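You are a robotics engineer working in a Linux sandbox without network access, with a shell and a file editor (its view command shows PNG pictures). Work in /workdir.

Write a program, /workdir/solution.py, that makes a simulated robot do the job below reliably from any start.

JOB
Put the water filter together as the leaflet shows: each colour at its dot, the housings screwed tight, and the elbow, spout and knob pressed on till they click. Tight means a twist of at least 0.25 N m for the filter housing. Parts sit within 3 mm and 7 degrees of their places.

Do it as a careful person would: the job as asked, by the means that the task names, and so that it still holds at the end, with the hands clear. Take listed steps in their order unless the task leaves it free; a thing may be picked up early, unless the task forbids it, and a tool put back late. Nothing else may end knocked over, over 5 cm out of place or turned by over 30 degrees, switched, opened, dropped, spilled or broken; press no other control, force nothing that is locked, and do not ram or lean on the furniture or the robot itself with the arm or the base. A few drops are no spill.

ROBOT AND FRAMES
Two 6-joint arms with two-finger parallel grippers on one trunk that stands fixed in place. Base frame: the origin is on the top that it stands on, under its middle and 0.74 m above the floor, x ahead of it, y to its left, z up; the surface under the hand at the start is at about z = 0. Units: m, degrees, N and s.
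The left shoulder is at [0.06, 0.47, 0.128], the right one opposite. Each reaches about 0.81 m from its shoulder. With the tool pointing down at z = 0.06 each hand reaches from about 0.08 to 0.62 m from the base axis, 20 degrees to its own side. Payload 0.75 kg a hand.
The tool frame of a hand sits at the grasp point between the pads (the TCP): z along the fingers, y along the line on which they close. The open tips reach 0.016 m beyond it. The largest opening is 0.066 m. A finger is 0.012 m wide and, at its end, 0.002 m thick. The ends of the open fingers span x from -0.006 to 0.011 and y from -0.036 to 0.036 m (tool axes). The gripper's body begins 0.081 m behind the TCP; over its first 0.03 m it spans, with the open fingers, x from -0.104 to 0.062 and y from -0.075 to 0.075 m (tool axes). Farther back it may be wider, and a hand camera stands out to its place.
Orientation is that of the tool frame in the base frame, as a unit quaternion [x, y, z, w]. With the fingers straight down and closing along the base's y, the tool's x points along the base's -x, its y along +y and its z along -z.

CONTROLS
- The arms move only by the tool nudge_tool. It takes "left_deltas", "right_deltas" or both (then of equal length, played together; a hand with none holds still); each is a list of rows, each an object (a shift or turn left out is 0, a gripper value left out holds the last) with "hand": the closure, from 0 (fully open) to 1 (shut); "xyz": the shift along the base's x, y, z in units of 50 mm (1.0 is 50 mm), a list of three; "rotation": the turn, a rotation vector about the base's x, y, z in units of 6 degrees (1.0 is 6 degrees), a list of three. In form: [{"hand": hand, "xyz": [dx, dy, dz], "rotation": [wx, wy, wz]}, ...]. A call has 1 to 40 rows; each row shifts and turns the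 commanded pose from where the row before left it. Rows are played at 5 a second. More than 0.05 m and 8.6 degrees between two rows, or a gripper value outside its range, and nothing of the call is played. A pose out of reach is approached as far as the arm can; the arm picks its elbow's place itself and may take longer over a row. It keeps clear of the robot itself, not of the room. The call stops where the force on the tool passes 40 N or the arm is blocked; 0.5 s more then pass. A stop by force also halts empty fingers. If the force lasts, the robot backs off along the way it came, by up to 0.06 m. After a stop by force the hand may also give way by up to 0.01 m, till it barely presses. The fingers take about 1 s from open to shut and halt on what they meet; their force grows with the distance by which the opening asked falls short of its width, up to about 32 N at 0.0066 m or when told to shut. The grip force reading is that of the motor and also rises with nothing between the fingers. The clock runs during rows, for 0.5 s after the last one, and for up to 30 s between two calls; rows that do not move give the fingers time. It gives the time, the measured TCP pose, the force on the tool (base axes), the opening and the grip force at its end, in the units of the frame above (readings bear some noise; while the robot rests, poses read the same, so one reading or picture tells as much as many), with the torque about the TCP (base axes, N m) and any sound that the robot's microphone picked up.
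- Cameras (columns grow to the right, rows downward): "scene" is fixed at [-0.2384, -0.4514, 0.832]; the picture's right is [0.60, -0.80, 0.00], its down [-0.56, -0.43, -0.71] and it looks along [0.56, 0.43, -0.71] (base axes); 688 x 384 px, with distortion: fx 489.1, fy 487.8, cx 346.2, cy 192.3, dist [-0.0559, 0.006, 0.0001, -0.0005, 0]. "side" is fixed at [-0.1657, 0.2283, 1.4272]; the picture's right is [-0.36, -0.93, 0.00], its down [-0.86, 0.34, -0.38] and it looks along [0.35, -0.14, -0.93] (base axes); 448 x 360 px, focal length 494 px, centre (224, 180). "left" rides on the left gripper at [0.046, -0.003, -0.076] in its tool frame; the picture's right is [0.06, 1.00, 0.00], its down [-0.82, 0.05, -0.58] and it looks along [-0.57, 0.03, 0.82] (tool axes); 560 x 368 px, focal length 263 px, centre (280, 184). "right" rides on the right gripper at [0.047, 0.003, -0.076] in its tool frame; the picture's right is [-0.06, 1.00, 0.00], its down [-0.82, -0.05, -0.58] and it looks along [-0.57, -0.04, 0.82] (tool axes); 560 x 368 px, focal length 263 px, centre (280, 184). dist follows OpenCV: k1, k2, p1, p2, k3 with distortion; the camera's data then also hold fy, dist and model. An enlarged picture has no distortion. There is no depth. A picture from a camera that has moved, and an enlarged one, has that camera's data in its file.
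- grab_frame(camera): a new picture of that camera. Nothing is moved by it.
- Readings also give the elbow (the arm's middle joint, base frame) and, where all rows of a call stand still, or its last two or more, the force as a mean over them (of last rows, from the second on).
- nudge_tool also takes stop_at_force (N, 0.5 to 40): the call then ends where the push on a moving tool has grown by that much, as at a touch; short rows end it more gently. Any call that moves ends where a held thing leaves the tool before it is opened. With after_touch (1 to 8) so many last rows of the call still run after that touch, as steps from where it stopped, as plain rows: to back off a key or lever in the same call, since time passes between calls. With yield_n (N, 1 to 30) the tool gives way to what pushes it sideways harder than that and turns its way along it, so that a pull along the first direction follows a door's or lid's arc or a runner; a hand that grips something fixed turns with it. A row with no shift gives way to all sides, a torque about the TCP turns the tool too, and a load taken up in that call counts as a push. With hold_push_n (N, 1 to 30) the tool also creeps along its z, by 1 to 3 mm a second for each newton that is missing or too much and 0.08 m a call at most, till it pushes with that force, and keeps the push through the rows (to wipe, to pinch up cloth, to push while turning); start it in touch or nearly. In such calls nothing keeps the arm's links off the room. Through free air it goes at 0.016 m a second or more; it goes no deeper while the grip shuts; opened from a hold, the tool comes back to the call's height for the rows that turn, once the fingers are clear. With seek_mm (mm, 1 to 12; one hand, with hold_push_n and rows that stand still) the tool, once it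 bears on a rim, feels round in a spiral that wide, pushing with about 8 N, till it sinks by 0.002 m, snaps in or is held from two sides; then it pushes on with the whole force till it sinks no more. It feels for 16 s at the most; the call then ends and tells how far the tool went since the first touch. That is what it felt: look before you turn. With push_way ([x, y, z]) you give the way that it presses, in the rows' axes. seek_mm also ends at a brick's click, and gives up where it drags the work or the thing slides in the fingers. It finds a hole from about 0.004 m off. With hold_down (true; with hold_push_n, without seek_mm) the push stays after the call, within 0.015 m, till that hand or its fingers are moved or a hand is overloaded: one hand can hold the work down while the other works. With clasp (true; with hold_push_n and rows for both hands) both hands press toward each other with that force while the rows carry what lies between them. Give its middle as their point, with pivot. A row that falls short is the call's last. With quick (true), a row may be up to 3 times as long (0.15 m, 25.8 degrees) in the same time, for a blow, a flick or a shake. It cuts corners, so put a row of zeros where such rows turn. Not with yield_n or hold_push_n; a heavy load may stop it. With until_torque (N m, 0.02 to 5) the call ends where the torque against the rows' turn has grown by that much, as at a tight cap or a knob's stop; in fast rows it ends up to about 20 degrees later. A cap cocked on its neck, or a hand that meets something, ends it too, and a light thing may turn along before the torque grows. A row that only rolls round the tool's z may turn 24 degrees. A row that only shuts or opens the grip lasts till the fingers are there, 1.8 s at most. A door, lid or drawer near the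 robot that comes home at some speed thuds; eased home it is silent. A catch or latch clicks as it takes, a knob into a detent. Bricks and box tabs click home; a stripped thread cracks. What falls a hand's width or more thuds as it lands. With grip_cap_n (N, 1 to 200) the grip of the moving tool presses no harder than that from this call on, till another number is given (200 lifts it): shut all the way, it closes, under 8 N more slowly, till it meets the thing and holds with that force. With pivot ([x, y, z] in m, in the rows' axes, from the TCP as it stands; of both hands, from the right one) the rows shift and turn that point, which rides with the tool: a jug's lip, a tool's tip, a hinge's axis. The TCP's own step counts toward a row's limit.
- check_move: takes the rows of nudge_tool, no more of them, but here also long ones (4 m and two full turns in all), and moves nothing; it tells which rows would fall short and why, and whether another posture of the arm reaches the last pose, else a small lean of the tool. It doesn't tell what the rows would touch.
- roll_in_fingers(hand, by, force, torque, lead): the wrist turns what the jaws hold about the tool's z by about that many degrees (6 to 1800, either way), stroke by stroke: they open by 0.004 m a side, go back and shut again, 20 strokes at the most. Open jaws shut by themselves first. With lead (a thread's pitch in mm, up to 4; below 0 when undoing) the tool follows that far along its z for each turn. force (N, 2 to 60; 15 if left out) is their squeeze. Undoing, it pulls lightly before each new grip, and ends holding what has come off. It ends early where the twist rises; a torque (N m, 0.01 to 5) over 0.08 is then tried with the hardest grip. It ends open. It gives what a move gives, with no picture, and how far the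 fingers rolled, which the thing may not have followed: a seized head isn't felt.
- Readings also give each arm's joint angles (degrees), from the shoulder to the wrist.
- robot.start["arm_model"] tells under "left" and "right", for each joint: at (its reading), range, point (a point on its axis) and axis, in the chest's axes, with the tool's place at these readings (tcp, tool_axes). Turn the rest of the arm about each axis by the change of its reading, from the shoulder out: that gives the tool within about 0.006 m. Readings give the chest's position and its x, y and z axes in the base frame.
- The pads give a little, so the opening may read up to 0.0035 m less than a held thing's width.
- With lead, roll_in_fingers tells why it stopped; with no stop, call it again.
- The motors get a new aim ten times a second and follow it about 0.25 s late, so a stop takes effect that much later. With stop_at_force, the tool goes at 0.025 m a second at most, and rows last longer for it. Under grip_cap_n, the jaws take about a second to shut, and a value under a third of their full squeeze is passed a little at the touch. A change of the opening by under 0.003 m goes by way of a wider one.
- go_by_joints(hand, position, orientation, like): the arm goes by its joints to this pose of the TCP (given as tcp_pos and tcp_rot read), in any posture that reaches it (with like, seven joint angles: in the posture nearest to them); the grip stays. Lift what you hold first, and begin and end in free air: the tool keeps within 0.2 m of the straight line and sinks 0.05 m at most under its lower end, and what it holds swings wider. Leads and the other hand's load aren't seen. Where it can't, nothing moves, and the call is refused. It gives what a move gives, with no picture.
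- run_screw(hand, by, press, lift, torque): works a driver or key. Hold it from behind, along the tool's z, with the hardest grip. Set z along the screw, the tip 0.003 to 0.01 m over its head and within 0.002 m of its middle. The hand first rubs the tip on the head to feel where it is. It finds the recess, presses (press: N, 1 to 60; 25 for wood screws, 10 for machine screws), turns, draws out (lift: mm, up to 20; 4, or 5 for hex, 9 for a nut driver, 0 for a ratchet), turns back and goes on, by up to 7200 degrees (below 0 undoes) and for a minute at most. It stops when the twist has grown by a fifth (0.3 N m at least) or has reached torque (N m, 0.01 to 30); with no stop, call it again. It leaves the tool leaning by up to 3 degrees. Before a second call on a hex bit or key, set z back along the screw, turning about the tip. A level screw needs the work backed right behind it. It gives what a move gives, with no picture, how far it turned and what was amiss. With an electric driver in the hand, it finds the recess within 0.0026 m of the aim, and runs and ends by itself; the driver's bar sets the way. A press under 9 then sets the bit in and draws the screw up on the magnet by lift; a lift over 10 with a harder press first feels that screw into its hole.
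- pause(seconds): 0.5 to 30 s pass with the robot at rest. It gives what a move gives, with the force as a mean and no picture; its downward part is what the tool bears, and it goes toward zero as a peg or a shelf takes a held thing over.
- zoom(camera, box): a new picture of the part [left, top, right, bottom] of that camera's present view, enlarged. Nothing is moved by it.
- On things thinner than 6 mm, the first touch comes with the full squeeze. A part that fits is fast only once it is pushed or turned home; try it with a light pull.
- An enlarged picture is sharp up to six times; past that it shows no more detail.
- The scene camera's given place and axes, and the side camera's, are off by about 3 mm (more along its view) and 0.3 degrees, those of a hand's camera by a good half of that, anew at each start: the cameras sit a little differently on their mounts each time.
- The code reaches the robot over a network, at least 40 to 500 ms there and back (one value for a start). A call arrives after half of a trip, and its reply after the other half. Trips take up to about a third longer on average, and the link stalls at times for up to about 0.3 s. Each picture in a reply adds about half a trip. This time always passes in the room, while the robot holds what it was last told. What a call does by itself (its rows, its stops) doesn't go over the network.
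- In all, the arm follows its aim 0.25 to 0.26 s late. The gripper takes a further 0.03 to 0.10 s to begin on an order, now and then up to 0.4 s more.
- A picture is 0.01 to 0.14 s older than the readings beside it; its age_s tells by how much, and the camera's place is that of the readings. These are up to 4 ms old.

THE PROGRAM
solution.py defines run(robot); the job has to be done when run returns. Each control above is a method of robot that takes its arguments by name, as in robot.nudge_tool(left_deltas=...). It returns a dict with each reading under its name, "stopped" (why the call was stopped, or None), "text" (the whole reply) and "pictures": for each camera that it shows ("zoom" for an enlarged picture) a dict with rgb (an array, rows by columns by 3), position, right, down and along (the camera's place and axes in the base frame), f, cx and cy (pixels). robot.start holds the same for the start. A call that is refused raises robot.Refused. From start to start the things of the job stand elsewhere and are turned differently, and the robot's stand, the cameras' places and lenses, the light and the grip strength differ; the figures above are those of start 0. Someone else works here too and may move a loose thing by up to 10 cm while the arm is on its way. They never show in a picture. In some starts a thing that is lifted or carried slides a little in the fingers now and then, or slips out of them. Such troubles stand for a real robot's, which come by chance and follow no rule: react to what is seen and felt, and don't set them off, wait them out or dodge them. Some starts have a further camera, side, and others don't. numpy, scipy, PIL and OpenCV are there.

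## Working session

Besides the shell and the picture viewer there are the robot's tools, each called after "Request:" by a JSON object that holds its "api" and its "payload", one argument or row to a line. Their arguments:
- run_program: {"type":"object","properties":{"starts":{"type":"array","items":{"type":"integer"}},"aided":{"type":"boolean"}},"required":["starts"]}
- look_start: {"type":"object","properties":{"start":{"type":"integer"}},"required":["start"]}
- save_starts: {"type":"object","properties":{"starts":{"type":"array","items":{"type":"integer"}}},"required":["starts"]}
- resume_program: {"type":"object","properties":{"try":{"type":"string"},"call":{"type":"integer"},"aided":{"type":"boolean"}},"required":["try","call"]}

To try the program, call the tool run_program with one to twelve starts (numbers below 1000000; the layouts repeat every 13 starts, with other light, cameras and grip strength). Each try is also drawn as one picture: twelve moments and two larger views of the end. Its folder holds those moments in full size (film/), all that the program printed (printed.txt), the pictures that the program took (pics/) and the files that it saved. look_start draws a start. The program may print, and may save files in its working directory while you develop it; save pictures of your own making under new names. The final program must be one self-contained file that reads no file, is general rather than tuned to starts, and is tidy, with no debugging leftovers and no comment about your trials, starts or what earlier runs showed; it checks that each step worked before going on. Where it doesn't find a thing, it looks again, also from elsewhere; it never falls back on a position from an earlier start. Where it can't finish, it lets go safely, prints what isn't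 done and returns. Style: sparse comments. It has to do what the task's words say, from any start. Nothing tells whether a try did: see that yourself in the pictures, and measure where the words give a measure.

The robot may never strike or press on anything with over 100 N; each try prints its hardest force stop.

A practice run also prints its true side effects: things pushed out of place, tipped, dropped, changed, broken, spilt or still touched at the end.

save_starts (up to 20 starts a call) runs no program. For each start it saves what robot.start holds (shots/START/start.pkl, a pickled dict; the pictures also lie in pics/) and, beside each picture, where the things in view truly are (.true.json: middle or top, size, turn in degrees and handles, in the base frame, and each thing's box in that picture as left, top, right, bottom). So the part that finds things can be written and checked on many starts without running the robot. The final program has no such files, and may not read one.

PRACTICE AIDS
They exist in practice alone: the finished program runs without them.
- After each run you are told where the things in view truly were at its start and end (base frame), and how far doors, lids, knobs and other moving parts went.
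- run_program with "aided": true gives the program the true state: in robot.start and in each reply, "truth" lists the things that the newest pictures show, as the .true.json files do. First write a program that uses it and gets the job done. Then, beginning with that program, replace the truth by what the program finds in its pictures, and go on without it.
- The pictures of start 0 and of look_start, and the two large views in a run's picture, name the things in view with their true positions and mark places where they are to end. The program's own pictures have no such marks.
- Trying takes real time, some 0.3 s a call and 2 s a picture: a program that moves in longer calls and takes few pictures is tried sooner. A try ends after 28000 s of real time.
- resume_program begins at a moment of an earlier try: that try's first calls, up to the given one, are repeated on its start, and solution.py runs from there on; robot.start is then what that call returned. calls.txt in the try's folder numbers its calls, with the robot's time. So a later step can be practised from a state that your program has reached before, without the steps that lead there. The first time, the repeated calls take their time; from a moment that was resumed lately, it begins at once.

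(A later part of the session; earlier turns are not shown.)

```bash
cd /workdir/dev; cat src/e_arm.py src/f_rig.py
```

```text
# ---------------------------------------------------------------- moving

class Obstacles:
    """Signed distances to the table, the walls, the leaflet, the robot's stand and the things."""

    def __init__(self, board, things, balls=(), floor=0.0, bare=False):
        posts = [(np.array([-0.005, 0, 0.3]), UP, 0.3, 0.06)]
        for x, y, _ in SHOULDER.values():
            posts += [(np.array([x, y, 0]), UP, FOOT[1], FOOT[0]), (np.array([x, y, 0]), UP, 0.14, 0.072)]
        self.boxes, self.floor = [], floor
        self.walls = apply(board.T, (0.375, 0.6, 0))[:2]
        balls = [np.reshape(balls, (-1, 4))]
        for thing in things if bare else [board] + things:
            shape = thing.shape
            posts += [(apply(thing.T, (x, y, (z0 + z1) / 2)), thing.axis, (z1 - z0) / 2, max(r0, r1))
                      for x, y, z0, z1, r0, r1, _ in shape.cones if z1 - z0 > 0.5 * MM]
            balls.append(placed(thing.T, shape.tube[::2]))
            if shape is LEAFLET:
                self.boxes.append((inv(thing.T @ pose(None, -0.05 * UP)), shape.box + [0.008, 0.008, 0.054]))
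            elif shape.box is not None:
                self.boxes.append((inv(thing.T), shape.box))
        posts += [(b[:3], UP, 0.8 * b[3], b[3]) for b in np.vstack(balls)]
        self.centre, self.axis, self.half, self.radius = (np.array(column) for column in zip(*posts))
        self.level, self.far = (self.centre * self.axis).sum(1), (self.centre ** 2).sum(1)

    def clearance(self, balls):
        p = balls[:, :3]
        h = p @ self.axis.T - self.level
        r = np.sqrt(np.maximum((p * p).sum(1)[:, None] - 2 * p @ self.centre.T + self.far - h * h, 0)) - self.radius
        h = np.abs(h) - self.half
        gaps = [np.where((h > 0) & (r > 0), np.hypot(h, r), np.maximum(h, r)).min(1), p[:, 2] - self.floor,
                (self.walls - p[:, :2]).min(1)]
        for T, half in self.boxes:
            d = np.abs(apply(T, p)) - half
            gaps.append(norm(np.maximum(d, 0), axis=1) + np.minimum(d.max(1), 0))
        return np.min(gaps, 0) - balls[:, 3]


SHORT = np.array([1.5, 1.5, 1.5, 4, 4, 4]) * DEG


class Arm:
    """One arm. Poses are true ones; joint angles are as read."""

    def __init__(self, side, rig):
        self.side, self.rig, self.calibration = side, rig, rig.calibration
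        self.read(rig.robot.start)
        self.command, self.way = self.q.copy(), np.zeros(6)
        self.mount = inv(self.reading) @ View(rig.robot.start['pictures'][side], side, rig.calibration).given
        self.held = self.grasp = None

    def read(self, reply):
        self.reading = pose(Rotation.from_quat(reply[self.side + '_tcp_rot']).as_matrix(), reply[self.side + '_tcp_pos'])
        self.q = joints_for(self.side, self.reading)
        self.gap, self.force = reply[self.side + '_finger_gap'], np.array(reply[self.side + '_force'])
        self.twist = reply[self.side + '_wrist_torque'][2]

    @property
    def T(self):
        return self.calibration.tool(self.side, self.q)

    def solve(self, T, exact=True):
        """The joint angles for a pose, or None if it is out of reach; plans, not exact, keep some reach in hand."""
        true = joints_for(self.side, T)
        q = true - self.calibration.x[self.calibration.offset[self.side]]
        if exact:
            q = true - self.calibration.bend(self.side, q)
        inside = (q > JOINT_LOW).all() and (q < JOINT_HIGH).all() and true[2] > JOINT_LOW[2] - 5 * DEG
        return q if inside and norm(T[:3, 3] - T[:3, 2] * HAND - SHOULDER[self.side]) < (0.604 if exact else 0.595) else None

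    def nearly(self, T, leans=(0, 1.5, 3, 5, 8)):
        """Joint angles for the pose; the tool leans out about its tips if the reach asks for it."""
        tips = apply(T, TIP)
        hinge = np.cross(unit((tips - SHOULDER[self.side]) * [1, 1, 0]), UP)
        options = (self.solve(pose(rot(hinge * lean * DEG), tips) @ pose(None, -tips) @ T) for lean in leans)
        return next((q for q in options if q is not None), None)

    def balls(self, q=None, gap=None):
        q = self.q if q is None else q
        return arm_balls(self.side, q + self.calibration.x[self.calibration.offset[self.side]], self.gap if gap is None else gap)

    def slack(self, q, way):
        """How far the command must lead each joint, against friction and weight, when it moves that way."""
        load = gravity_torque(self.side, q)[1]
        return (np.array([0.26, 0.17 + 0.085 * load, 0.55, 0.15, 0.2, 0.3]) * way - [0, 0.15 * load, 0.6, 0, 0.07, 0]) * DEG

    def sync(self):
        """Sets the command to where the arm is, as it is not known after a stop."""
        self.command, self.way = self.q + self.slack(self.q, 0), np.zeros(6)
        T = chain(self.side, self.command)[2]
        with contextlib.suppress(Trouble):
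            self.rig.call('go_by_joints', hand=self.side, position=T[:3, 3].tolist(), like=np.insert(self.q / DEG, 2, 0).tolist(),
                          orientation=Rotation.from_matrix(T[:3, :3]).as_quat().tolist())

    def rows(self, path, step):
        """Rows that carry the command along joint waypoints, in steps of at most that length."""
        extra = (self.command - self.q - self.slack(self.q, self.way)) * (np.abs(path - self.q) < SHORT).all()
        rows, before = [], self.q
        for q in path:
            self.way = np.clip(self.way + (q - before) / (0.08 * DEG), -1, 1)
            goal, before = q + self.slack(q, self.way) + extra, q
            for count in itertools.count(1):
                poses = [chain(self.side, self.command + (goal - self.command) * i / count)[2] for i in range(count + 1)]
                moves = np.array([np.r_[b[:3, 3] - a[:3, 3], rot_vector(b[:3, :3] @ a[:3, :3].T)] for a, b in zip(poses, poses[1:])])
                if norm(moves[:, :3], axis=1).max() < step and norm(moves[:, 3:], axis=1).max() < 8.4 * DEG:
                    break
            rows += [{'xyz': (m[:3] / 0.05).tolist(), 'rotation': (m[3:] / (6 * DEG)).tolist()} for m in moves]
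            self.command = goal
        return rows

    def play(self, rows, **options):
        for first in range(0, len(rows), 40):
            reply = self.rig.call('nudge_tool', **{self.side + '_deltas': rows[first:first + 40]}, **options)
            if reply['stopped']:
                self.sync()
                raise Trouble(f"the {self.side} arm was stopped: {reply['stopped']}")

    def follow(self, path, step=0.048, free=True):
        """Moves along joint waypoints; in free air it must arrive."""
        for waypoints, limit in ((path, 0.009), (path[-1:], 0.015)):
            self.play(self.rows(waypoints, step))
            miss = log_pose(inv(self.reading) @ chain(self.side, path[-1])[2])
            if not free or (norm(miss[:3]) < limit and norm(miss[3:]) < 3 * DEG):
                return
            self.rig.note('ASTRAY', miss[:3] * 1e3, miss[3:] / DEG, self.force) #D
            self.sync()
        raise Trouble(f'the {self.side} arm falls short')

    def line(self, goal, step=0.02, **options):
        start = self.T
        count = int(norm(goal[:3, 3] - start[:3, 3]) / step + 1)
        turn = rot_vector(goal[:3, :3] @ start[:3, :3].T)
        return self.sweep([pose(rot(turn * s) @ start[:3, :3], start[:3, 3] + s * (goal[:3, 3] - start[:3, 3]))
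                           for s in np.arange(1, count + 1) / count], **options)

    def sweep(self, poses, **options):
        path = [self.nearly(T) for T in poses]
        if any(q is None for q in path):
            raise Trouble(f'the {self.side} arm cannot reach')
        return self.follow(path, **options)

    def plumb(self, shift, point):
        """Shifts that point of the tool a little, sparing the waist and the elbow, which stick and jump."""
        origins, axes = joint_axes(chain(self.side, self.q + self.calibration.bend(self.side, self.q)))
        J = np.cross(axes, apply(self.T, point) - origins).T
        J *= [abs(unit(J[:, 0]) @ shift) > 2.5 * MM, shift[2] != 0, 0, 1, 1, 0]
        J[2] *= shift[2] != 0
        self.follow([self.q + np.linalg.solve(J.T @ J + 1e-5 * np.eye(6), J.T @ shift)], 0.008, free=False)

    def trim(self, point, spot, across=0.6 * MM):
        """Brings that point of the tool over the spot, and no lower than it."""
        for _ in range(6):
            miss = spot - apply(self.T, point)
            self.rig.note('  trim', miss * -1e3, self.force) #D
            if norm(miss[:2]) < across and miss[2] < 2.5 * MM:
                return
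            self.plumb(np.r_[0.8 * miss[:2], miss[2] * (miss[2] >= 2.5 * MM)], point)

    def lower(self, point, spot, step, steer=True, patience=0.009):
        """Steps that point of the tool down to the spot, or till it bears on something; returns the height left."""
        idle = 0
        while True:
            miss = spot - apply(self.T, point)
            if miss[2] > -1 * MM or idle > patience:
                return -miss[2]
            drop = min(step, 0.8 * MM - miss[2])
            self.plumb(np.r_[0.6 * miss[:2] * (steer and norm(miss[:2]) > 0.6 * MM), -drop], point)
            idle = max(0, idle + 0.8 * drop + apply(self.T, point)[2] - spot[2] + miss[2])
            self.rig.note('  low', (apply(self.T, point) - spot) * 1e3, self.force) #D

    def grip(self, gap, **options):
        self.play([{'hand': float(np.clip(1 - gap / OPEN, 0, 1))}], **options)

    def holds(self):
        return self.held is not None and self.gap > 2 * self.held.shape.radius - 0.005

    def clearance(self, q, obstacles, gap=None):
        balls = self.balls(q, gap)
        if self.held:
            tool = chain(self.side, q + self.calibration.x[self.calibration.offset[self.side]])[2]
            points = apply(tool @ self.grasp, self.held.shape.hull)
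            points = np.vstack([points, points - UP * self.held.shape.slide])
            balls = np.vstack([balls, np.c_[points, np.zeros(len(points))]])
        return min(obstacles.clearance(balls).min(), self.folded(balls))

    @staticmethod
    def folded(balls):
        """The room between the hand and the upper arm."""
        upper, hand = balls[:len(UPPER_BALLS):2], balls[len(UPPER_BALLS) + len(FORE_BALLS)::3]
        return (norm(upper[:, None, :3] - hand[:, :3], axis=2) - upper[:, 3:] - hand[:, 3]).min()

    def cramped(self, q, gap):
        """The room between the hand and the arm's foot by the readings, which the robot's own guard goes by."""
        balls = arm_balls(self.side, q, gap)[len(UPPER_BALLS):]
        out, up = norm(balls[:, :2] - SHOULDER[self.side][:2], axis=1) - FOOT[0], balls[:, 2] - FOOT[1]
        return (np.hypot(np.maximum(out, 0), np.maximum(up, 0)) - balls[:, 3]).min()

    def raised(self, q, lift):
        found = self.nearly(moved(self.calibration.tool(self.side, q), UP * lift), (0, 5, 10, -10, 20, -20, 30))
        return found if found is not None and np.abs(found - q).max() < 90 * DEG else None

    def route(self, goal, obstacles, margin=0.014):
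        """Joint waypoints to the goal that keep clear of everything, as low as may be; or None."""
        ends = [(self.calibration.tool(self.side, q)[:3, 3], self.clearance(q, obstacles)) for q in (self.q, goal)]

        def clear(a, b):
            count = int(np.abs((b - a) * [1, 1, 1, 0.5, 0.5, 0.3]).max() / (1.3 * DEG)) + 1
            for i in sorted(range(1, count + 1), key=lambda n: -(n & -n)):
                q = a + (b - a) * i / count
                here = chain(self.side, q + self.calibration.x[self.calibration.offset[self.side]])[2][:3, 3]
                need = min([margin] + [room - 0.003 + 0.15 * norm(here - end) for end, room in ends])
                if self.clearance(q, obstacles) < need:
                    return False
            return True

        if ends[1][1] < min(ends[0][1], -0.012):
            return None
        if clear(self.q, goal):
            return [goal]
        for level in np.arange(0.06, 0.36, 0.03):
            vias = [self.raised(q, level - end[2]) if level > end[2] + 0.005 else q for q, (end, _) in zip((self.q, goal), ends)]
            if all(q is not None for q in vias) and clear(*vias) and clear(self.q, vias[0]) and clear(vias[1], goal):
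                return [q for q in vias if q is not self.q and q is not goal] + [goal]
        chance = np.random.default_rng(0)
        for lift in (0.03, 0.08, 0.15):
            a, b = (self.raised(q, lift) for q in (self.q, goal))
            a, b = a if a is not None and clear(self.q, a) else self.q, b if b is not None and clear(b, goal) else goal
            for _ in range(40):
                via = np.clip(a + (b - a) * chance.uniform(0, 1, 6) + chance.normal(0, 20 * DEG, 6), JOINT_LOW, JOINT_HIGH)
                if self.clearance(via, obstacles) > margin and clear(a, via) and clear(via, b):
                    return [a, via, b, goal]


# ---------------------------------------------------------------- the robot and what it knows of the table

TALLEST = 0.14
STAND = np.vstack([np.c_[along(np.zeros(3), (-0.14, 0, 0.75), 30), np.r_[0.045, 0.035, np.full(28, 0.025)]]]
                  + [np.c_[p * [1, 1, 0] + z * UP + r * circle(16), np.full(16, size)] for p in SHOULDER.values()
                     for z, r, size in ((0.01, 0.087, 0.02), (0.03, 0.04, 0.028), (0.08, 0.025, 0.03), (0.15, 0.015, 0.035))]
                  + [np.c_[along(p * [1, 1, 0.3], p * [1, 1, 0.3] - [0.21, 0, 0], 5), np.full(5, 0.06)] for p in SHOULDER.values()])


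class Rig:
    def __init__(self, robot):
        self.robot, self.calibration = robot, Calibration()
        self.arms = {side: Arm(side, self) for side in SIDES}
        self.fixed = {name: View(picture, name, self.calibration) for name, picture in robot.start['pictures'].items()
                      if name in ('scene', 'side')}
        self.board = self.leaflet = self.base = None
        self.floor = TALLEST
        self.parts, self.placed, self.gains, self.sounds = [], [], {}, ''
        self.lost, self.tried = [], []  # parts that were not where they seemed; tool poses that did not work

    def call(self, name, **arguments):
        try:
            reply = getattr(self.robot, name)(**arguments)
        except self.robot.Refused as refusal:
            raise Trouble(f'{name} was refused: {refusal}') from None
        self.sounds += str(reply.get('heard', ''))
        if 'heard' in reply: self.note('HEARD', reply['heard']) #D
        if 'left_tcp_pos' in reply:
            for arm in self.arms.values():
                arm.read(reply)
                if arm.held:
                    arm.held.T = arm.T @ arm.grasp
        return reply

    def note(self, *words, view=None, thing=None): #D
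        self.robot.note(*words, view=view, thing=thing, others=self.things()) #D
 #D
    def things(self, *without):
        return [t for t in [self.board, self.leaflet, self.base] + self.parts if t is not None and t not in without]

    def other(self, arm):
        return self.arms['left' if arm.side == 'right' else 'right']

    def obstacles(self, arm, *without):
        return Obstacles(self.board, self.things(self.board, arm.held, *without), self.other(arm).balls()[::2], self.floor)

    def picture(self, camera, box=None):
        if box is None:
            picture = self.call('grab_frame', camera=camera)['pictures'][camera]
        else:
            picture = self.call('zoom', camera=camera, box=[float(b) for b in box])['pictures']['zoom']
        arm = self.arms.get(camera)
        view = View(picture, camera, self.calibration, arm and arm.mount)
        for other in self.arms.values():
            if other is arm:
                view.hide_fingers(arm.gap)
                view.hide_balls(other.balls()[:len(UPPER_BALLS)])
            else:
                view.hide_balls(other.balls())
        view.hide_balls(STAND)
        if box is None:
            view.balance(self.things())
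            self.gains.setdefault(camera, []).append(view.gain)
        view.gain = np.median(self.gains[camera][-9:], 0)
        return view

    def tiles(self, camera, low, high, scale):
        """Enlarged pictures, at about scale px a metre, that cover a stretch of the table."""
        whole = self.fixed[camera]
        grid = np.mgrid[low[0]:high[0]:12j, low[1]:high[1]:20j, 0.03:0.03:1j].reshape(3, -1).T
        uv, depth = whole.project(grid)
        size = whole.size / np.clip(scale * np.median(depth) / whole.f, 1.05, 6)
        uv = np.clip(uv, 0, whole.size)
        first, last = np.maximum(uv.min(0) - 8, 0), np.minimum(uv.max(0) + 8, whole.size)
        counts = np.ceil((last - first - 0.25 * size) / (0.75 * size)).astype(int)
        views = []
        for index in np.ndindex(*np.maximum(counts, 1)):
            share = np.where(counts > 1, np.array(index) / np.maximum(counts - 1, 1), 0.5)
            corner = np.clip(first + (last - first - size) * share, 0, whole.size - size)
            if (np.abs(uv - corner - size / 2) < 0.45 * size).all(1).any():
                views.append(self.picture(camera, np.r_[corner, corner + size]))
        return views

    def travel(self, arm, goal):
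        path = None if goal is None else arm.route(goal, self.obstacles(arm))
        if path is None:
            raise Trouble(f'the {arm.side} arm finds no free way')
        arm.follow(path, 0.03 if arm.held else 0.048)

    def park(self, arm, waist=0.0):
        goal = np.array([waist * np.sign(SHOULDER[arm.side][1]), -8, 85, 0, 100, 0]) * DEG
        if np.abs(goal - arm.q).max() > 8 * DEG:
            self.travel(arm, goal)

    def viewpoint(self, arm, spot, distance, turn=0.0, pitch=0.0, below=18.0):
        """Joint angles that show the spot from that distance, about as wished; or None."""
        obstacles = self.obstacles(arm)
        aim = apply(arm.mount, (0, 0, 0)) + distance * rot_y(-below * DEG)[:, 2]
        changes = itertools.product((0, 20, -20, 45, -45, 90, -90, 135, -135), (0, 10, -10, 20, -20, 35, -35))
        for swing, lean in sorted(changes, key=lambda c: abs(c[0]) + 3 * abs(c[1])):
            R = downward(heading(spot - SHOULDER[arm.side]) + (turn + swing) * DEG, (pitch + lean) * DEG)
            q = arm.solve(pose(R, spot - R @ aim))
            if q is not None and q[2] > 35 * DEG and arm.clearance(q, obstacles) > 0.015:
                return q

    def look(self, arm, spot, distance, **wishes):
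        q = self.viewpoint(arm, np.asarray(spot, float), distance, **wishes)
        if q is None:
            raise Trouble(f'the {arm.side} arm cannot look there')
        self.travel(arm, q)
        return self.picture(arm.side)

    def enlarged(self, view, spot, size):
        """A new picture from the same camera of what lies within size of the spot."""
        uv, depth = view.project(spot)
        box = view.size * np.clip(2 * size * view.f / depth / view.size[1], 1 / 6, 0.95)
        corner = np.clip(uv - box / 2, 0, view.size - box)
        return self.picture(view.camera, np.r_[corner, corner + box])

    def sight_fingers(self, arm, view):
        """Corrects the hand camera's mount by where the fingertips show."""
        tool, cal = Thing('knob', self.calibration.tool(arm.side, view.q)), self.calibration
        tool.gap, middle = arm.gap, pose(None, tool.shape.middle)
        info = fit(tool, [view], [], 0.005, np.r_[[0.004] * 3, [0.01] * 3], make=FingerEdges)
        if tool.score > 0.55:
            seen = inv(view.T) @ tool.T @ middle
            noise = np.linalg.inv(info / 2 + np.diag([1e3] * 3 + [10] * 3)) + np.diag([0.3 * MM] * 3 + [0.5 * DEG] * 3) ** 2
            states = cal.camera[arm.side]
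            cal.update(lambda x: log_pose(inv(seen) @ inv(arm.mount @ exp_pose(x[states])) @ middle), noise, [states], 30)
            view.refresh()
        return tool.score

    def sight_base(self, view, reach):
        """Fits the base in the view and lets the calibration learn from it; True if that went well."""
        cal = self.calibration
        view.refresh()
        base, others = self.base.at(cal.base_pose()), self.things(self.base)
        if reach > 0.008:
            edges = Edges(view, base, others)
            if len(edges) < 40:
                return False
            shift = edges.best_shift(reach)[0] / view.f
            base.T = view.T @ pose(rot((-shift[1], shift[0], 0))) @ inv(view.T) @ base.T
            fit(base, [view], others, 0.008)
        info = fit(base, [view], others, 0.003)
        if sum(e.hits - 0.25 * len(e) for e in base.edges) < 10 or sum(map(len, base.edges)) < 50:
            return False
        middle = pose(None, BASE.middle)
        seen = inv(view.T) @ base.T @ middle
        lever = np.eye(6)
        lever[:3, 3:] = np.cross(np.eye(3), inv(seen)[:3, 3])
        noise = np.linalg.inv(info / 3 + np.diag([1e2] * 3 + [1] * 3)) + lever @ np.diag([0.3 * MM] * 3 + [0.07 * DEG] * 3) ** 2 @ lever.T
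        states = [cal.camera[view.camera], cal.base] + ([] if view.q is None else [cal.offset[view.camera], cal.sag[view.camera]])
        good = cal.update(lambda x: log_pose(inv(seen) @ inv(view.pose_for(x)) @ cal.base_pose(x) @ middle), noise, states, 60)
        self.base.T = cal.base_pose()
        view.refresh()
        return good
```

```bash
cd /workdir/dev; cat src/g_find.py src/g_parts.py; cat devrun.py sumry.sh harness.py
```

```text
# ---------------------------------------------------------------- finding things

def find_board(views):
    cell = 0.005
    grid = np.moveaxis(np.mgrid[-0.1:0.9:cell, -0.7:0.7:cell, BOARD.height:BOARD.height:1j][..., 0], 0, -1)
    votes = np.zeros(grid.shape[:2], np.float32)
    for view in views:
        uv, _ = view.project(grid)
        votes += view.shows(uv) * (likeness(view.sample(uv), WOOD) - 0.25)
    votes[(grid[..., 0] < 0) | (np.abs(grid[..., 1]) > 0.58)] = -0.25
    options = []
    for yaw in np.arange(-30, 31, 2) * DEG:
        local = np.moveaxis(np.mgrid[-0.45:0.4501:cell, -0.45:0.4501:cell], 0, -1) @ rot_z(yaw)[:2, :2]
        sums = cv2.filter2D(votes, -1, (np.abs(local) < BOARD.box[:2]).all(-1).astype(np.float32), borderType=cv2.BORDER_CONSTANT)
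        options.append((sums.max(), yaw, grid[np.unravel_index(sums.argmax(), sums.shape)]))
    _, yaw, spot = max(options, key=lambda o: o[0])
    board = Thing('board', pose(rot_z(yaw), spot * [1, 1, 0]))
    fit(board, views, [], 0.015, LEVEL)
    return board


def find_leaflet(views, board):
    """The leaflet leans back behind the board."""
    options = []
    for y, yaw in itertools.product((-0.08, -0.04, 0, 0.04, 0.08), (-8, 0, 8)):
        T = board.T @ pose(rot_z(yaw * DEG), (0.175, y, 0)) @ pose(rot_y(-60 * DEG)) @ pose(None, (LEAFLET.box[0], 0, 0))
        options.append(Thing('leaflet', T))
        fit(options[-1], views, [board], 0.025, LEVEL)
    return max(options, key=lambda t: t.score)


def blobs(view, colour, level, smallest, largest, shades=(-0.6, 0.3)):
    """Patches of a colour whose area (m2), if they are at that level, is within bounds: their pixels."""
    mask = (likeness(cv2.blur(view.rgb, (3, 3)) * view.gain, colour, shades) > 0.4) & (view.hidden == 0)
    count, labels, stats, centres = cv2.connectedComponentsWithStats(mask.astype(np.uint8))
    spots = view.on_level(centres, level)
    area = stats[:, 4] * (view.project(spots)[1] / view.f) ** 2
    good = (area > smallest) & (area < largest) & (stats[:, 4] > 5) & (np.abs(spots[:, :2] - [0.33, 0]) < [0.42, 0.62]).all(1)
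    for i in np.flatnonzero(good[1:]) + 1:
        x, y, w, h, _ = stats[i]
        yield np.argwhere(labels[y:y + h, x:x + w] == i)[:, ::-1] + np.array([x, y], float)


def find_base(views, others, shape):
    """Any two of its coloured dots tell where the base may be; its edges decide."""
    options = []
    level = BOARD.height + BASE.height
    for view in views:
        seen = [[view.on_level(b.mean(0), level) for b in blobs(view, dot[0], level, 1.5e-5, 3e-4)] for dot in DOTS[:3]]
        for i, j in ((0, 1), (0, 2), (1, 2)):
            a, b = (np.array([*DOTS[k][1:3], 0]) * MM for k in (i, j))
            for p, q in itertools.product(seen[i], seen[j]):
                if abs(norm(q - p) - norm(b - a)) < 0.002 + 0.04 * norm(b - a):
                    R = rot_z(heading(q - p) - heading(b - a))
                    base = Thing('base', pose(R, ((p + q) / 2 - R @ (a + b) / 2) * [1, 1, 0] + UP * BOARD.height))
                    base.shape = shape
                    if not any(t.score > 0.5 and norm(t.T - base.T) < 0.1 for t in options):
                        fit(base, [view], others, 0.008, LEVEL * [1, 1, 6, 3, 3, 1])
                        options.append(base)
    return max([t for t in options if t.score > 0.4], key=lambda t: t.score * sum(map(len, t.edges)), default=None)


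def ground(slab, points):
    """The slab's thickness where it is under the points."""
    return slab.shape.height * (np.abs(apply(inv(slab.T), points)[..., :2]) < slab.shape.box[:2]).all(-1)


def resting(kind, R, spot, level):
    """A part turned by R, its middle over the spot and its lowest point at that level."""
    shape = SHAPES[kind]
    low = ((shape.hull - shape.middle) @ R[2]).min()
    return Thing(kind, pose(R, np.r_[spot[:2], level - low] - R @ shape.middle))


@functools.cache
def attitudes(kind):
    """Rotations that sample the ways a part may be turned; which of them are neighbours; and its skin in each."""
    shape = SHAPES[kind]
    either = shape.two_ended or kind in MOUTHS
    turns = np.array([tipped(azimuth, tilt) @ rot_z(twist - azimuth)
                      for tilt in np.arange(0, 91 if either else 181, 15) * DEG
                      for azimuth in np.linspace(0, 360, int(17.5 * np.sin(tilt)) + 1, endpoint=False) * DEG
                      for twist in np.arange(0, 360, 24 if len(shape.tube) else 360) * DEG
                      if not (either and tilt > 89 * DEG and azimuth > 179 * DEG)])
    alike = turns[:, :, 2] @ turns[:, :, 2].T
    near = (np.abs(alike) if either else alike) > np.cos(22 * DEG)
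    if len(shape.tube):
        near &= turns[:, :, 0] @ turns[:, :, 0].T > np.cos(30 * DEG)
    waist = [shape.radius * circle(16) + UP * z for z in np.arange(0.015, shape.height - 0.01, 0.015)]
    skin = np.vstack([shape.hull] + waist)[::1 + 2 * (len(shape.tube) > 0)]
    return turns, near, ((skin - shape.middle) @ turns.transpose(0, 2, 1)).astype(np.float32)


def rest_poses(kind, spot, things):
    """The poses in which a part could come to rest about that spot, on whatever is there."""
    turns, near, skins = attitudes(kind)
    cell, half = 0.002, SHAPES[kind].reach + 0.015
    grid = np.moveaxis(np.mgrid[-half:half:cell, -half:half:cell], 0, -1)
    rays = np.c_[grid.reshape(-1, 2), np.full(grid.size // 2, -20)]
    relief = 20 * (1 - cast(things, np.r_[spot[:2], 20], rays)[0]).reshape(grid.shape[:2])
    options = {}
    for shift in np.r_[[[0, 0]], 0.008 * circle(4)[:, :2]]:
        at = np.rint((skins[..., :2] + shift + half) / cell).astype(int)
        rest = (relief[at[..., 0], at[..., 1]] - skins[..., 2]).max(1)
        weight = rest + 0.25 * skins[..., 2].mean(1)
        for i in np.flatnonzero(weight < np.where(near, weight, np.inf).min(1) + 0.3 * MM):
            centre = np.r_[spot[:2] + shift, rest[i]]
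            options.setdefault((i, round(rest[i] / 0.008)), Thing(kind, pose(turns[i], centre - turns[i] @ SHAPES[kind].middle)))
    return list(options.values())


def best_views(views, spot, size, count):
    """The views that show the spot best, from directions that differ."""
    ranked = []
    for view in views:
        uv, depth = view.project(spot + size * np.r_[circle(8), [UP, 0 * UP]])
        share = view.shows(uv).mean()
        if share > 0.5 and depth[0] > 0.04:
            ranked.append([share ** 3 * min(view.f / depth[0], 1600), unit(view.origin - spot), view])
    chosen = []
    while ranked and len(chosen) < count:
        ranked.sort(key=lambda entry: entry[0])
        _, way, view = ranked.pop()
        chosen.append(view)
        for entry in ranked:
            entry[0] *= min(1, 0.05 + angle_between(way, entry[1]) / (25 * DEG))
    return chosen


def free_room(points, things, board):
    """How far the points are, sideways, from anything but the board."""
    balls = np.c_[points[:, :2], np.full((len(points), 2), (0.015, 0))]
    return Obstacles(board, [t for t in things if t is not board], floor=-1, bare=True).clearance(balls)


def likely_spots(colour, level, half, views, things, area, count, astray):
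    """Spots where the views agree on a patch of that colour and half size; what has gone astray may be on the base too."""
    (low, high), board, base = area, things[0], next(t for t in things if t.kind == 'base')
    cell = np.clip(half / 4, 0.003, 0.006)
    grid = np.moveaxis(np.mgrid[low[0]:high[0]:cell, low[1]:high[1]:cell, 0:0:1j][..., 0], 0, -1)
    grid[..., 2] = ground(board, grid) + level + astray * (ground(base, grid) * 1.2)
    points = grid.reshape(-1, 3)
    total, weight = np.zeros(len(points)), np.zeros(len(points))
    for view in views:
        uv, depth = view.project(points)
        rows = np.flatnonzero(view.shows(uv) & (depth > 0.05) & (view.f / depth > 450))
        if not len(rows):
            continue
        free = 1 - view.covered(things, colour if astray else None)
        sums = cv2.integral(np.dstack([view.evidence(colour) * free, free]).astype(np.float32))
        boxes = []
        for size in (half, 1.3 * half + 0.008):
            r = (size * view.f / depth[rows])[:, None]
            (x0, y0), (x1, y1) = (np.clip(uv[rows] + 1 + s * r, 0, view.size).astype(int).T for s in (-1, 1))
            boxes.append((sums[y1, x1] - sums[y0, x1] - sums[y1, x0] + sums[y0, x0]) / (4 * r * r))
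        inner, rim = boxes[0], boxes[1] - boxes[0] * (half / size) ** 2
        seen = np.clip(inner[:, 1], 0, 1) ** 3
        contrast = inner[:, 0] / (inner[:, 1] + 0.05) - rim[:, 0] / (rim[:, 1] + 0.05)
        total[rows] += seen * np.sqrt(np.maximum(contrast, 0))
        weight[rows] += seen
    votes = cv2.GaussianBlur((total / (weight + 0.5)).reshape(grid.shape[:2]), (3, 3), 0).ravel()
    rows = np.flatnonzero(votes > 0.1)
    votes[rows[free_room(points[rows], [t for t in things if not (astray and t is base)], board) < 0.004]] = 0
    spots = []
    while len(spots) < count and votes.max() > 0.1:
        spots.append(points[votes.argmax()])
        votes[norm(points - spots[-1], axis=1) < 1.3 * half] = 0
    return spots


def refit(part, views, things, doubt):
    upright = abs(part.axis[2]) > 0.999
    spread = [0.02, 0.02] + ([0.001, 0.01, 0.01] if upright else [0.004, 0.12, 0.12]) + [0.3]
    fit(part, views, things, 0.002 + 0.06 * part.shape.reach, spread, doubt=doubt, hunt=0.004 + 0.1 * part.shape.reach)
    if part.axis[2] > 0.998:
        part.score += 0.03
    elif part.score > part.shape.least:
        rests = rest_poses(part.kind, part.centre, things)
        afloat = all(abs(t.axis @ part.axis) < np.cos(18 * DEG) or abs(t.centre[2] - part.centre[2]) > 0.009 for t in rests)
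        part.score -= afloat * min(0.1, 0.7 * (part.score - part.shape.least))


def hollow(part, views):
    """Above zero if the views show a mouth in the part's foot, below if they show none; zero if none faces it."""
    signs = []
    for view in views:
        to = apply(inv(part.T), view.origin)
        ring = circle(16)[circle(16) @ unit(to * [1, 1, 0]) < 0.3]
        uv = view.project(apply(part.T, np.array([ring * (MOUTHS[part.kind] + side) * MM for side in (-2, 2)])))[0]
        if unit(to)[2] < -0.3 and view.shows(uv).all():
            inner, outer = np.log(view.sample(uv).mean(-1) + 10)
            signs.append(min(np.median(outer - inner), 0.3) - 0.13)
    return np.mean(signs) if signs else 0.0


def examine(options, views, things, doubt):
    """The pose near one of the options that suits the views best."""
    kind, shape = options[0].kind, options[0].shape
    views = best_views(views, np.mean([t.centre for t in options], 0), shape.radius, 4)
    for option in options:
        shifts = []
        for view in views[:2]:
            edges = Edges(view, option, things)
            if len(edges) > 12:
                shift, score = edges.best_shift(0.004 + 0.3 * shape.reach)
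                shifts.append((score, view.on_level(view.project(option.centre)[0] + shift, option.centre[2]) - option.centre))
        if shifts:
            option.score = sum(score for score, _ in shifts)
            option.T = moved(option.T, max(shifts, key=lambda s: s[0])[1])
    options = sorted(options, key=lambda t: -t.score)[:3 + len(options) // 25]
    for option in options:
        refit(option, views, things, doubt)
    best = max(options, key=lambda t: t.score)
    if kind in MOUTHS:
        if hollow(best.at(flipped(shape, best.T)), views) > hollow(best, views):
            best.T = flipped(shape, best.T)
        return best
    if len(shape.tube) and best.axis[2] > 0.7:
        turns = [rot_z(a * DEG) for a in range(30, 360, 30)]
    else:
        turns = [rot_y(np.pi)] * int(kind == 'housing' and best.axis[2] < 0.7)
    options = [Thing(kind, best.T @ pose(R, shape.middle - R @ shape.middle)) for R in turns if 0.4 < best.score < 0.75]
    for option in options:
        refit(option, views, things, doubt)
    return max([best] + options, key=lambda t: t.score)


def overlap(a, b):
    """Whether two parts would stand in each other."""
    def core(t):
        return t.centre + np.outer((-1, 0, 1), t.axis) * max(t.shape.height / 2 - t.shape.radius, 0)
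    return norm(core(a)[:, None] - core(b), axis=2).min() < 0.7 * (a.shape.radius + b.shape.radius)


def find_parts(kind, count, views, things, placed, area, astray, doubt=2.5 * MM):
    shape, board, found = SHAPES[kind], things[0], []
    level = (shape.height + min(shape.height, 2 * shape.radius)) / 4
    half = max(0.85 * np.hypot(shape.radius, shape.height / 3), 1.2 * shape.cones[0, 6])
    spots = likely_spots(shape.colour, level, half, views, things, area, count + (9 if kind == 'spout' else 4), astray)
    if kind == 'spout':
        spots = likely_spots(shape.colour, 0.055, 0.012, views, things, area, 5, astray) + spots
    elif astray and shape.colour.min() > 150:
        spots += likely_spots(np.array(ANY), level, half, views, things, area, 8, astray)
    rivals = [t for t in things if t.kind in SHAPES] + [t for t in placed if t.kind == kind]
    solid = [t for t in things if t.kind not in SHAPES and not (astray and t.kind == 'base')]
    for spot in spots:
        if sum(t.score > 1.25 * shape.least for t in found) >= count:
            break
        part = examine(rest_poses(kind, spot, things), views, things + found, doubt)
        if part.score > shape.least and not any(overlap(part, t) for t in rivals + [t for t in found if t.score > part.score]):
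            if free_room(part.centre[None], solid, board) > (0 if astray else 0.4 * shape.radius):
                found = [t for t in found if not overlap(part, t)] + [part]
    return sorted(found, key=lambda t: -t.score)[:count]


import sys; sys.path.insert(0,'/workdir/dev')
import sol, harness
run = harness.logged(sol.run)
#!/bin/bash
# usage: sumry.sh RUNNUMBER [starts]
r=$1; shift
for d in $(if [ $# -gt 0 ]; then for s in "$@"; do echo /workdir/runs/${r}_start$s; done; else ls -dv /workdir/runs/${r}_*; fi); do
python - $d <<'PY'
import sys,re
d=sys.argv[1]; s=int(d.split('start')[1]); out=[]; cur=''; last=None; n=0
for l in open(d+'/out.txt'):
    w=l.split()
    if len(w)<2: continue
    if w[1]=='PLAN': cur=w[2][:4]
    t=None
    if w[1]=='TROUBLE': t=re.sub(r'\[.*|stopped in row.*hand\):|; the comm.*|\(the read.*|\bthe ','',' '.join(w[2:])).strip(); t=f'{cur}:{t}'
    elif w[1]=='screwed': t='S'+'/'.join(w[2:5])
    elif 'Error' in l or l.startswith('Not done') or l.startswith('The filter') or 'crack' in l: t=l.strip()[:70]
    if t is None: continue
    if t==last: n+=1; continue
    if n: out[-1]+=f' x{n+1}'
    n=0; last=t; out.append((w[0].split('@')[0]+' ' if w[1]=='TROUBLE' else '')+t)
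if n: out[-1]+=f' x{n+1}'
print(f'== {s} (L{s%13})',' | '.join(out[:22]+['...']*(len(out)>23)+out[22:][-1:]))
PY
done
"""dev only: records the robot's replies, logs to out.txt"""
import os, sys, pickle, time, contextlib, traceback, copy, numpy as np, cv2
np.set_printoptions(suppress=True,linewidth=220,precision=3)
class Refused(Exception): pass
def pack(r):
    r=dict(r); r['pictures']={k:{**p,'rgb':cv2.imencode('.png',np.asarray(p['rgb']),[cv2.IMWRITE_PNG_COMPRESSION,1])[1]} for k,p in (r.get('pictures') or {}).items()}; return r
def unpack(r):
    r=dict(r); r['pictures']={k:{**p,'rgb':cv2.imdecode(p['rgb'],1)} for k,p in r['pictures'].items()}; return r
class Rec:
    def __init__(s,robot):
        s.robot=robot; s.start=robot.start; s.Refused=robot.Refused; s.n=0; s.f=open('rec.pkl','wb'); pickle.dump(('start',{},pack(robot.start)),s.f); s.last=robot.start; s.clock=0
    def note(s,*words,view=None,thing=None,others=()):
        tag=''
        if view is not None:
            import ds,os
            s.k=s.__dict__.get('k',0)+1; tag=f'[{s.k}]'; os.makedirs('fits',exist_ok=True)
            cv2.imwrite(f'fits/{s.k:03d}_{words[0]}.jpg',ds.show(view,[thing] if thing else []),[cv2.IMWRITE_JPEG_QUALITY,88])
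            v=copy.copy(view); v.calibration=None; v.maps={}; v.rgb=cv2.imencode('.jpg',v.rgb,[cv2.IMWRITE_JPEG_QUALITY,97])[1]; v.hidden=cv2.imencode('.png',v.hidden)[1]
            lite=lambda t:(t.kind,t.T.copy(),t.shape.given if t.kind=='base' else None,t.score)
            with open('notes.pkl','ab') as g: pickle.dump((s.k,words[0],v,lite(thing),[lite(t) for t in others if t is not thing and not (t.kind==thing.kind=='base')]),g)
        f=lambda w:np.array2string(w.astype(float),precision=1 if np.abs(w).max()>1.6 or len(w)!=3 or w[0]<.2 else 3,separator=',').replace(' ','') if isinstance(w,np.ndarray) else f'{w:.2f}' if isinstance(w,(float,np.floating)) else w
        print(f'{s.n}@{s.clock:.0f}{tag}',*map(f,words))
    def progress(s,job):
        checkpoint(job,f'c{s.n}',True)
    def __getattr__(s,name):
        if name.startswith('__'): raise AttributeError(name)
        def call(**k):
            r=getattr(s.robot,name)(**k); s.n+=1; s.last=r; s.clock=r.get('clock',s.clock); pickle.dump((name,k,pack(r)),s.f); s.f.flush(); return r
        return call
def records(d):
    out=[]
    with open(d+'/rec.pkl','rb') as f:
        while True:
            try: out.append(pickle.load(f))
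            except Exception: return out
def save(obj,name,rig):
    r=rig.robot; rig.robot=None
    try: pickle.dump(obj,open(name,'wb'))
    finally: rig.robot=r
def logged(main):
    def run(robot):
        t=time.process_time()
        with open('out.txt','w',buffering=1) as f, contextlib.redirect_stdout(f):
            try: res=main(Rec(robot))
            except Exception: res=traceback.format_exc()[-600:]; print(traceback.format_exc())
        print(res,'cpu',round(time.process_time()-t))
    return run

def checkpoint(rig,name,quiet=False):
    for t in rig.things()+rig.lost+[rig.busy]:
        if t: t.edges=[]
    fixed=rig.fixed; rig.fixed={k:copy.copy(v) for k,v in fixed.items()}
    for v in rig.fixed.values(): v.rgb=v.hidden=None
    os.makedirs('ck',exist_ok=True); save((rig,rig.robot.n),'ck/'+name+'.ck',rig); rig.fixed=fixed; print('ck',name)
def restore(path,robot):
    rig,n=pickle.load(open('/workdir/runs/'+path+'.ck','rb')); rig.robot=robot; robot.n=n
    import sol
    for t in rig.parts: t.shape=sol.SHAPES[t.kind]
    for t in rig.lost: t.shape=sol.SHAPES[t.kind]
    rig.mark(rig.seats[0],rig.seats[0].done)
    for a in rig.arms.values(): a.read(robot.start); a.sync()
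    return rig

class Replay:
    """plays recorded replies back; pictures are matched in order"""
    Refused=Refused
    def __init__(s,run):
        s.R=records('/workdir/runs/'+run); s.start=unpack(s.R[0][2]); s.i=0
    def __getattr__(s,name):
        if name.startswith('__'): raise AttributeError(name)
        def call(**k):
            if name in('zoom','grab_frame'):
                s.i+=1
                while s.i<len(s.R) and s.R[s.i][0]!=name: s.i+=1
                if s.i>=len(s.R): raise SystemExit
            elif s.i+1>=len(s.R): raise SystemExit
            elif s.R[s.i+1][0]==name: s.i+=1
            return unpack(s.R[s.i][2])
        return call

def notes(run):
    import sol
    def thing(kind,T,given,score):
        t=sol.Thing(kind,T); t.score=score
        if given: t.shape=sol.Shape(given[0],given[1],given[2] or None,sol.PLATE)
        return t
    with open((run if run.startswith('/') else '/workdir/runs/'+run)+'/notes.pkl','rb') as f:
        while True:
            try: k,tag,v,t,o=pickle.load(f)
            except EOFError: return
            v.rgb=cv2.imdecode(v.rgb,1); v.hidden=cv2.imdecode(v.hidden,0)
            yield k,tag,v,thing(*t),[thing(*x) for x in o]
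```

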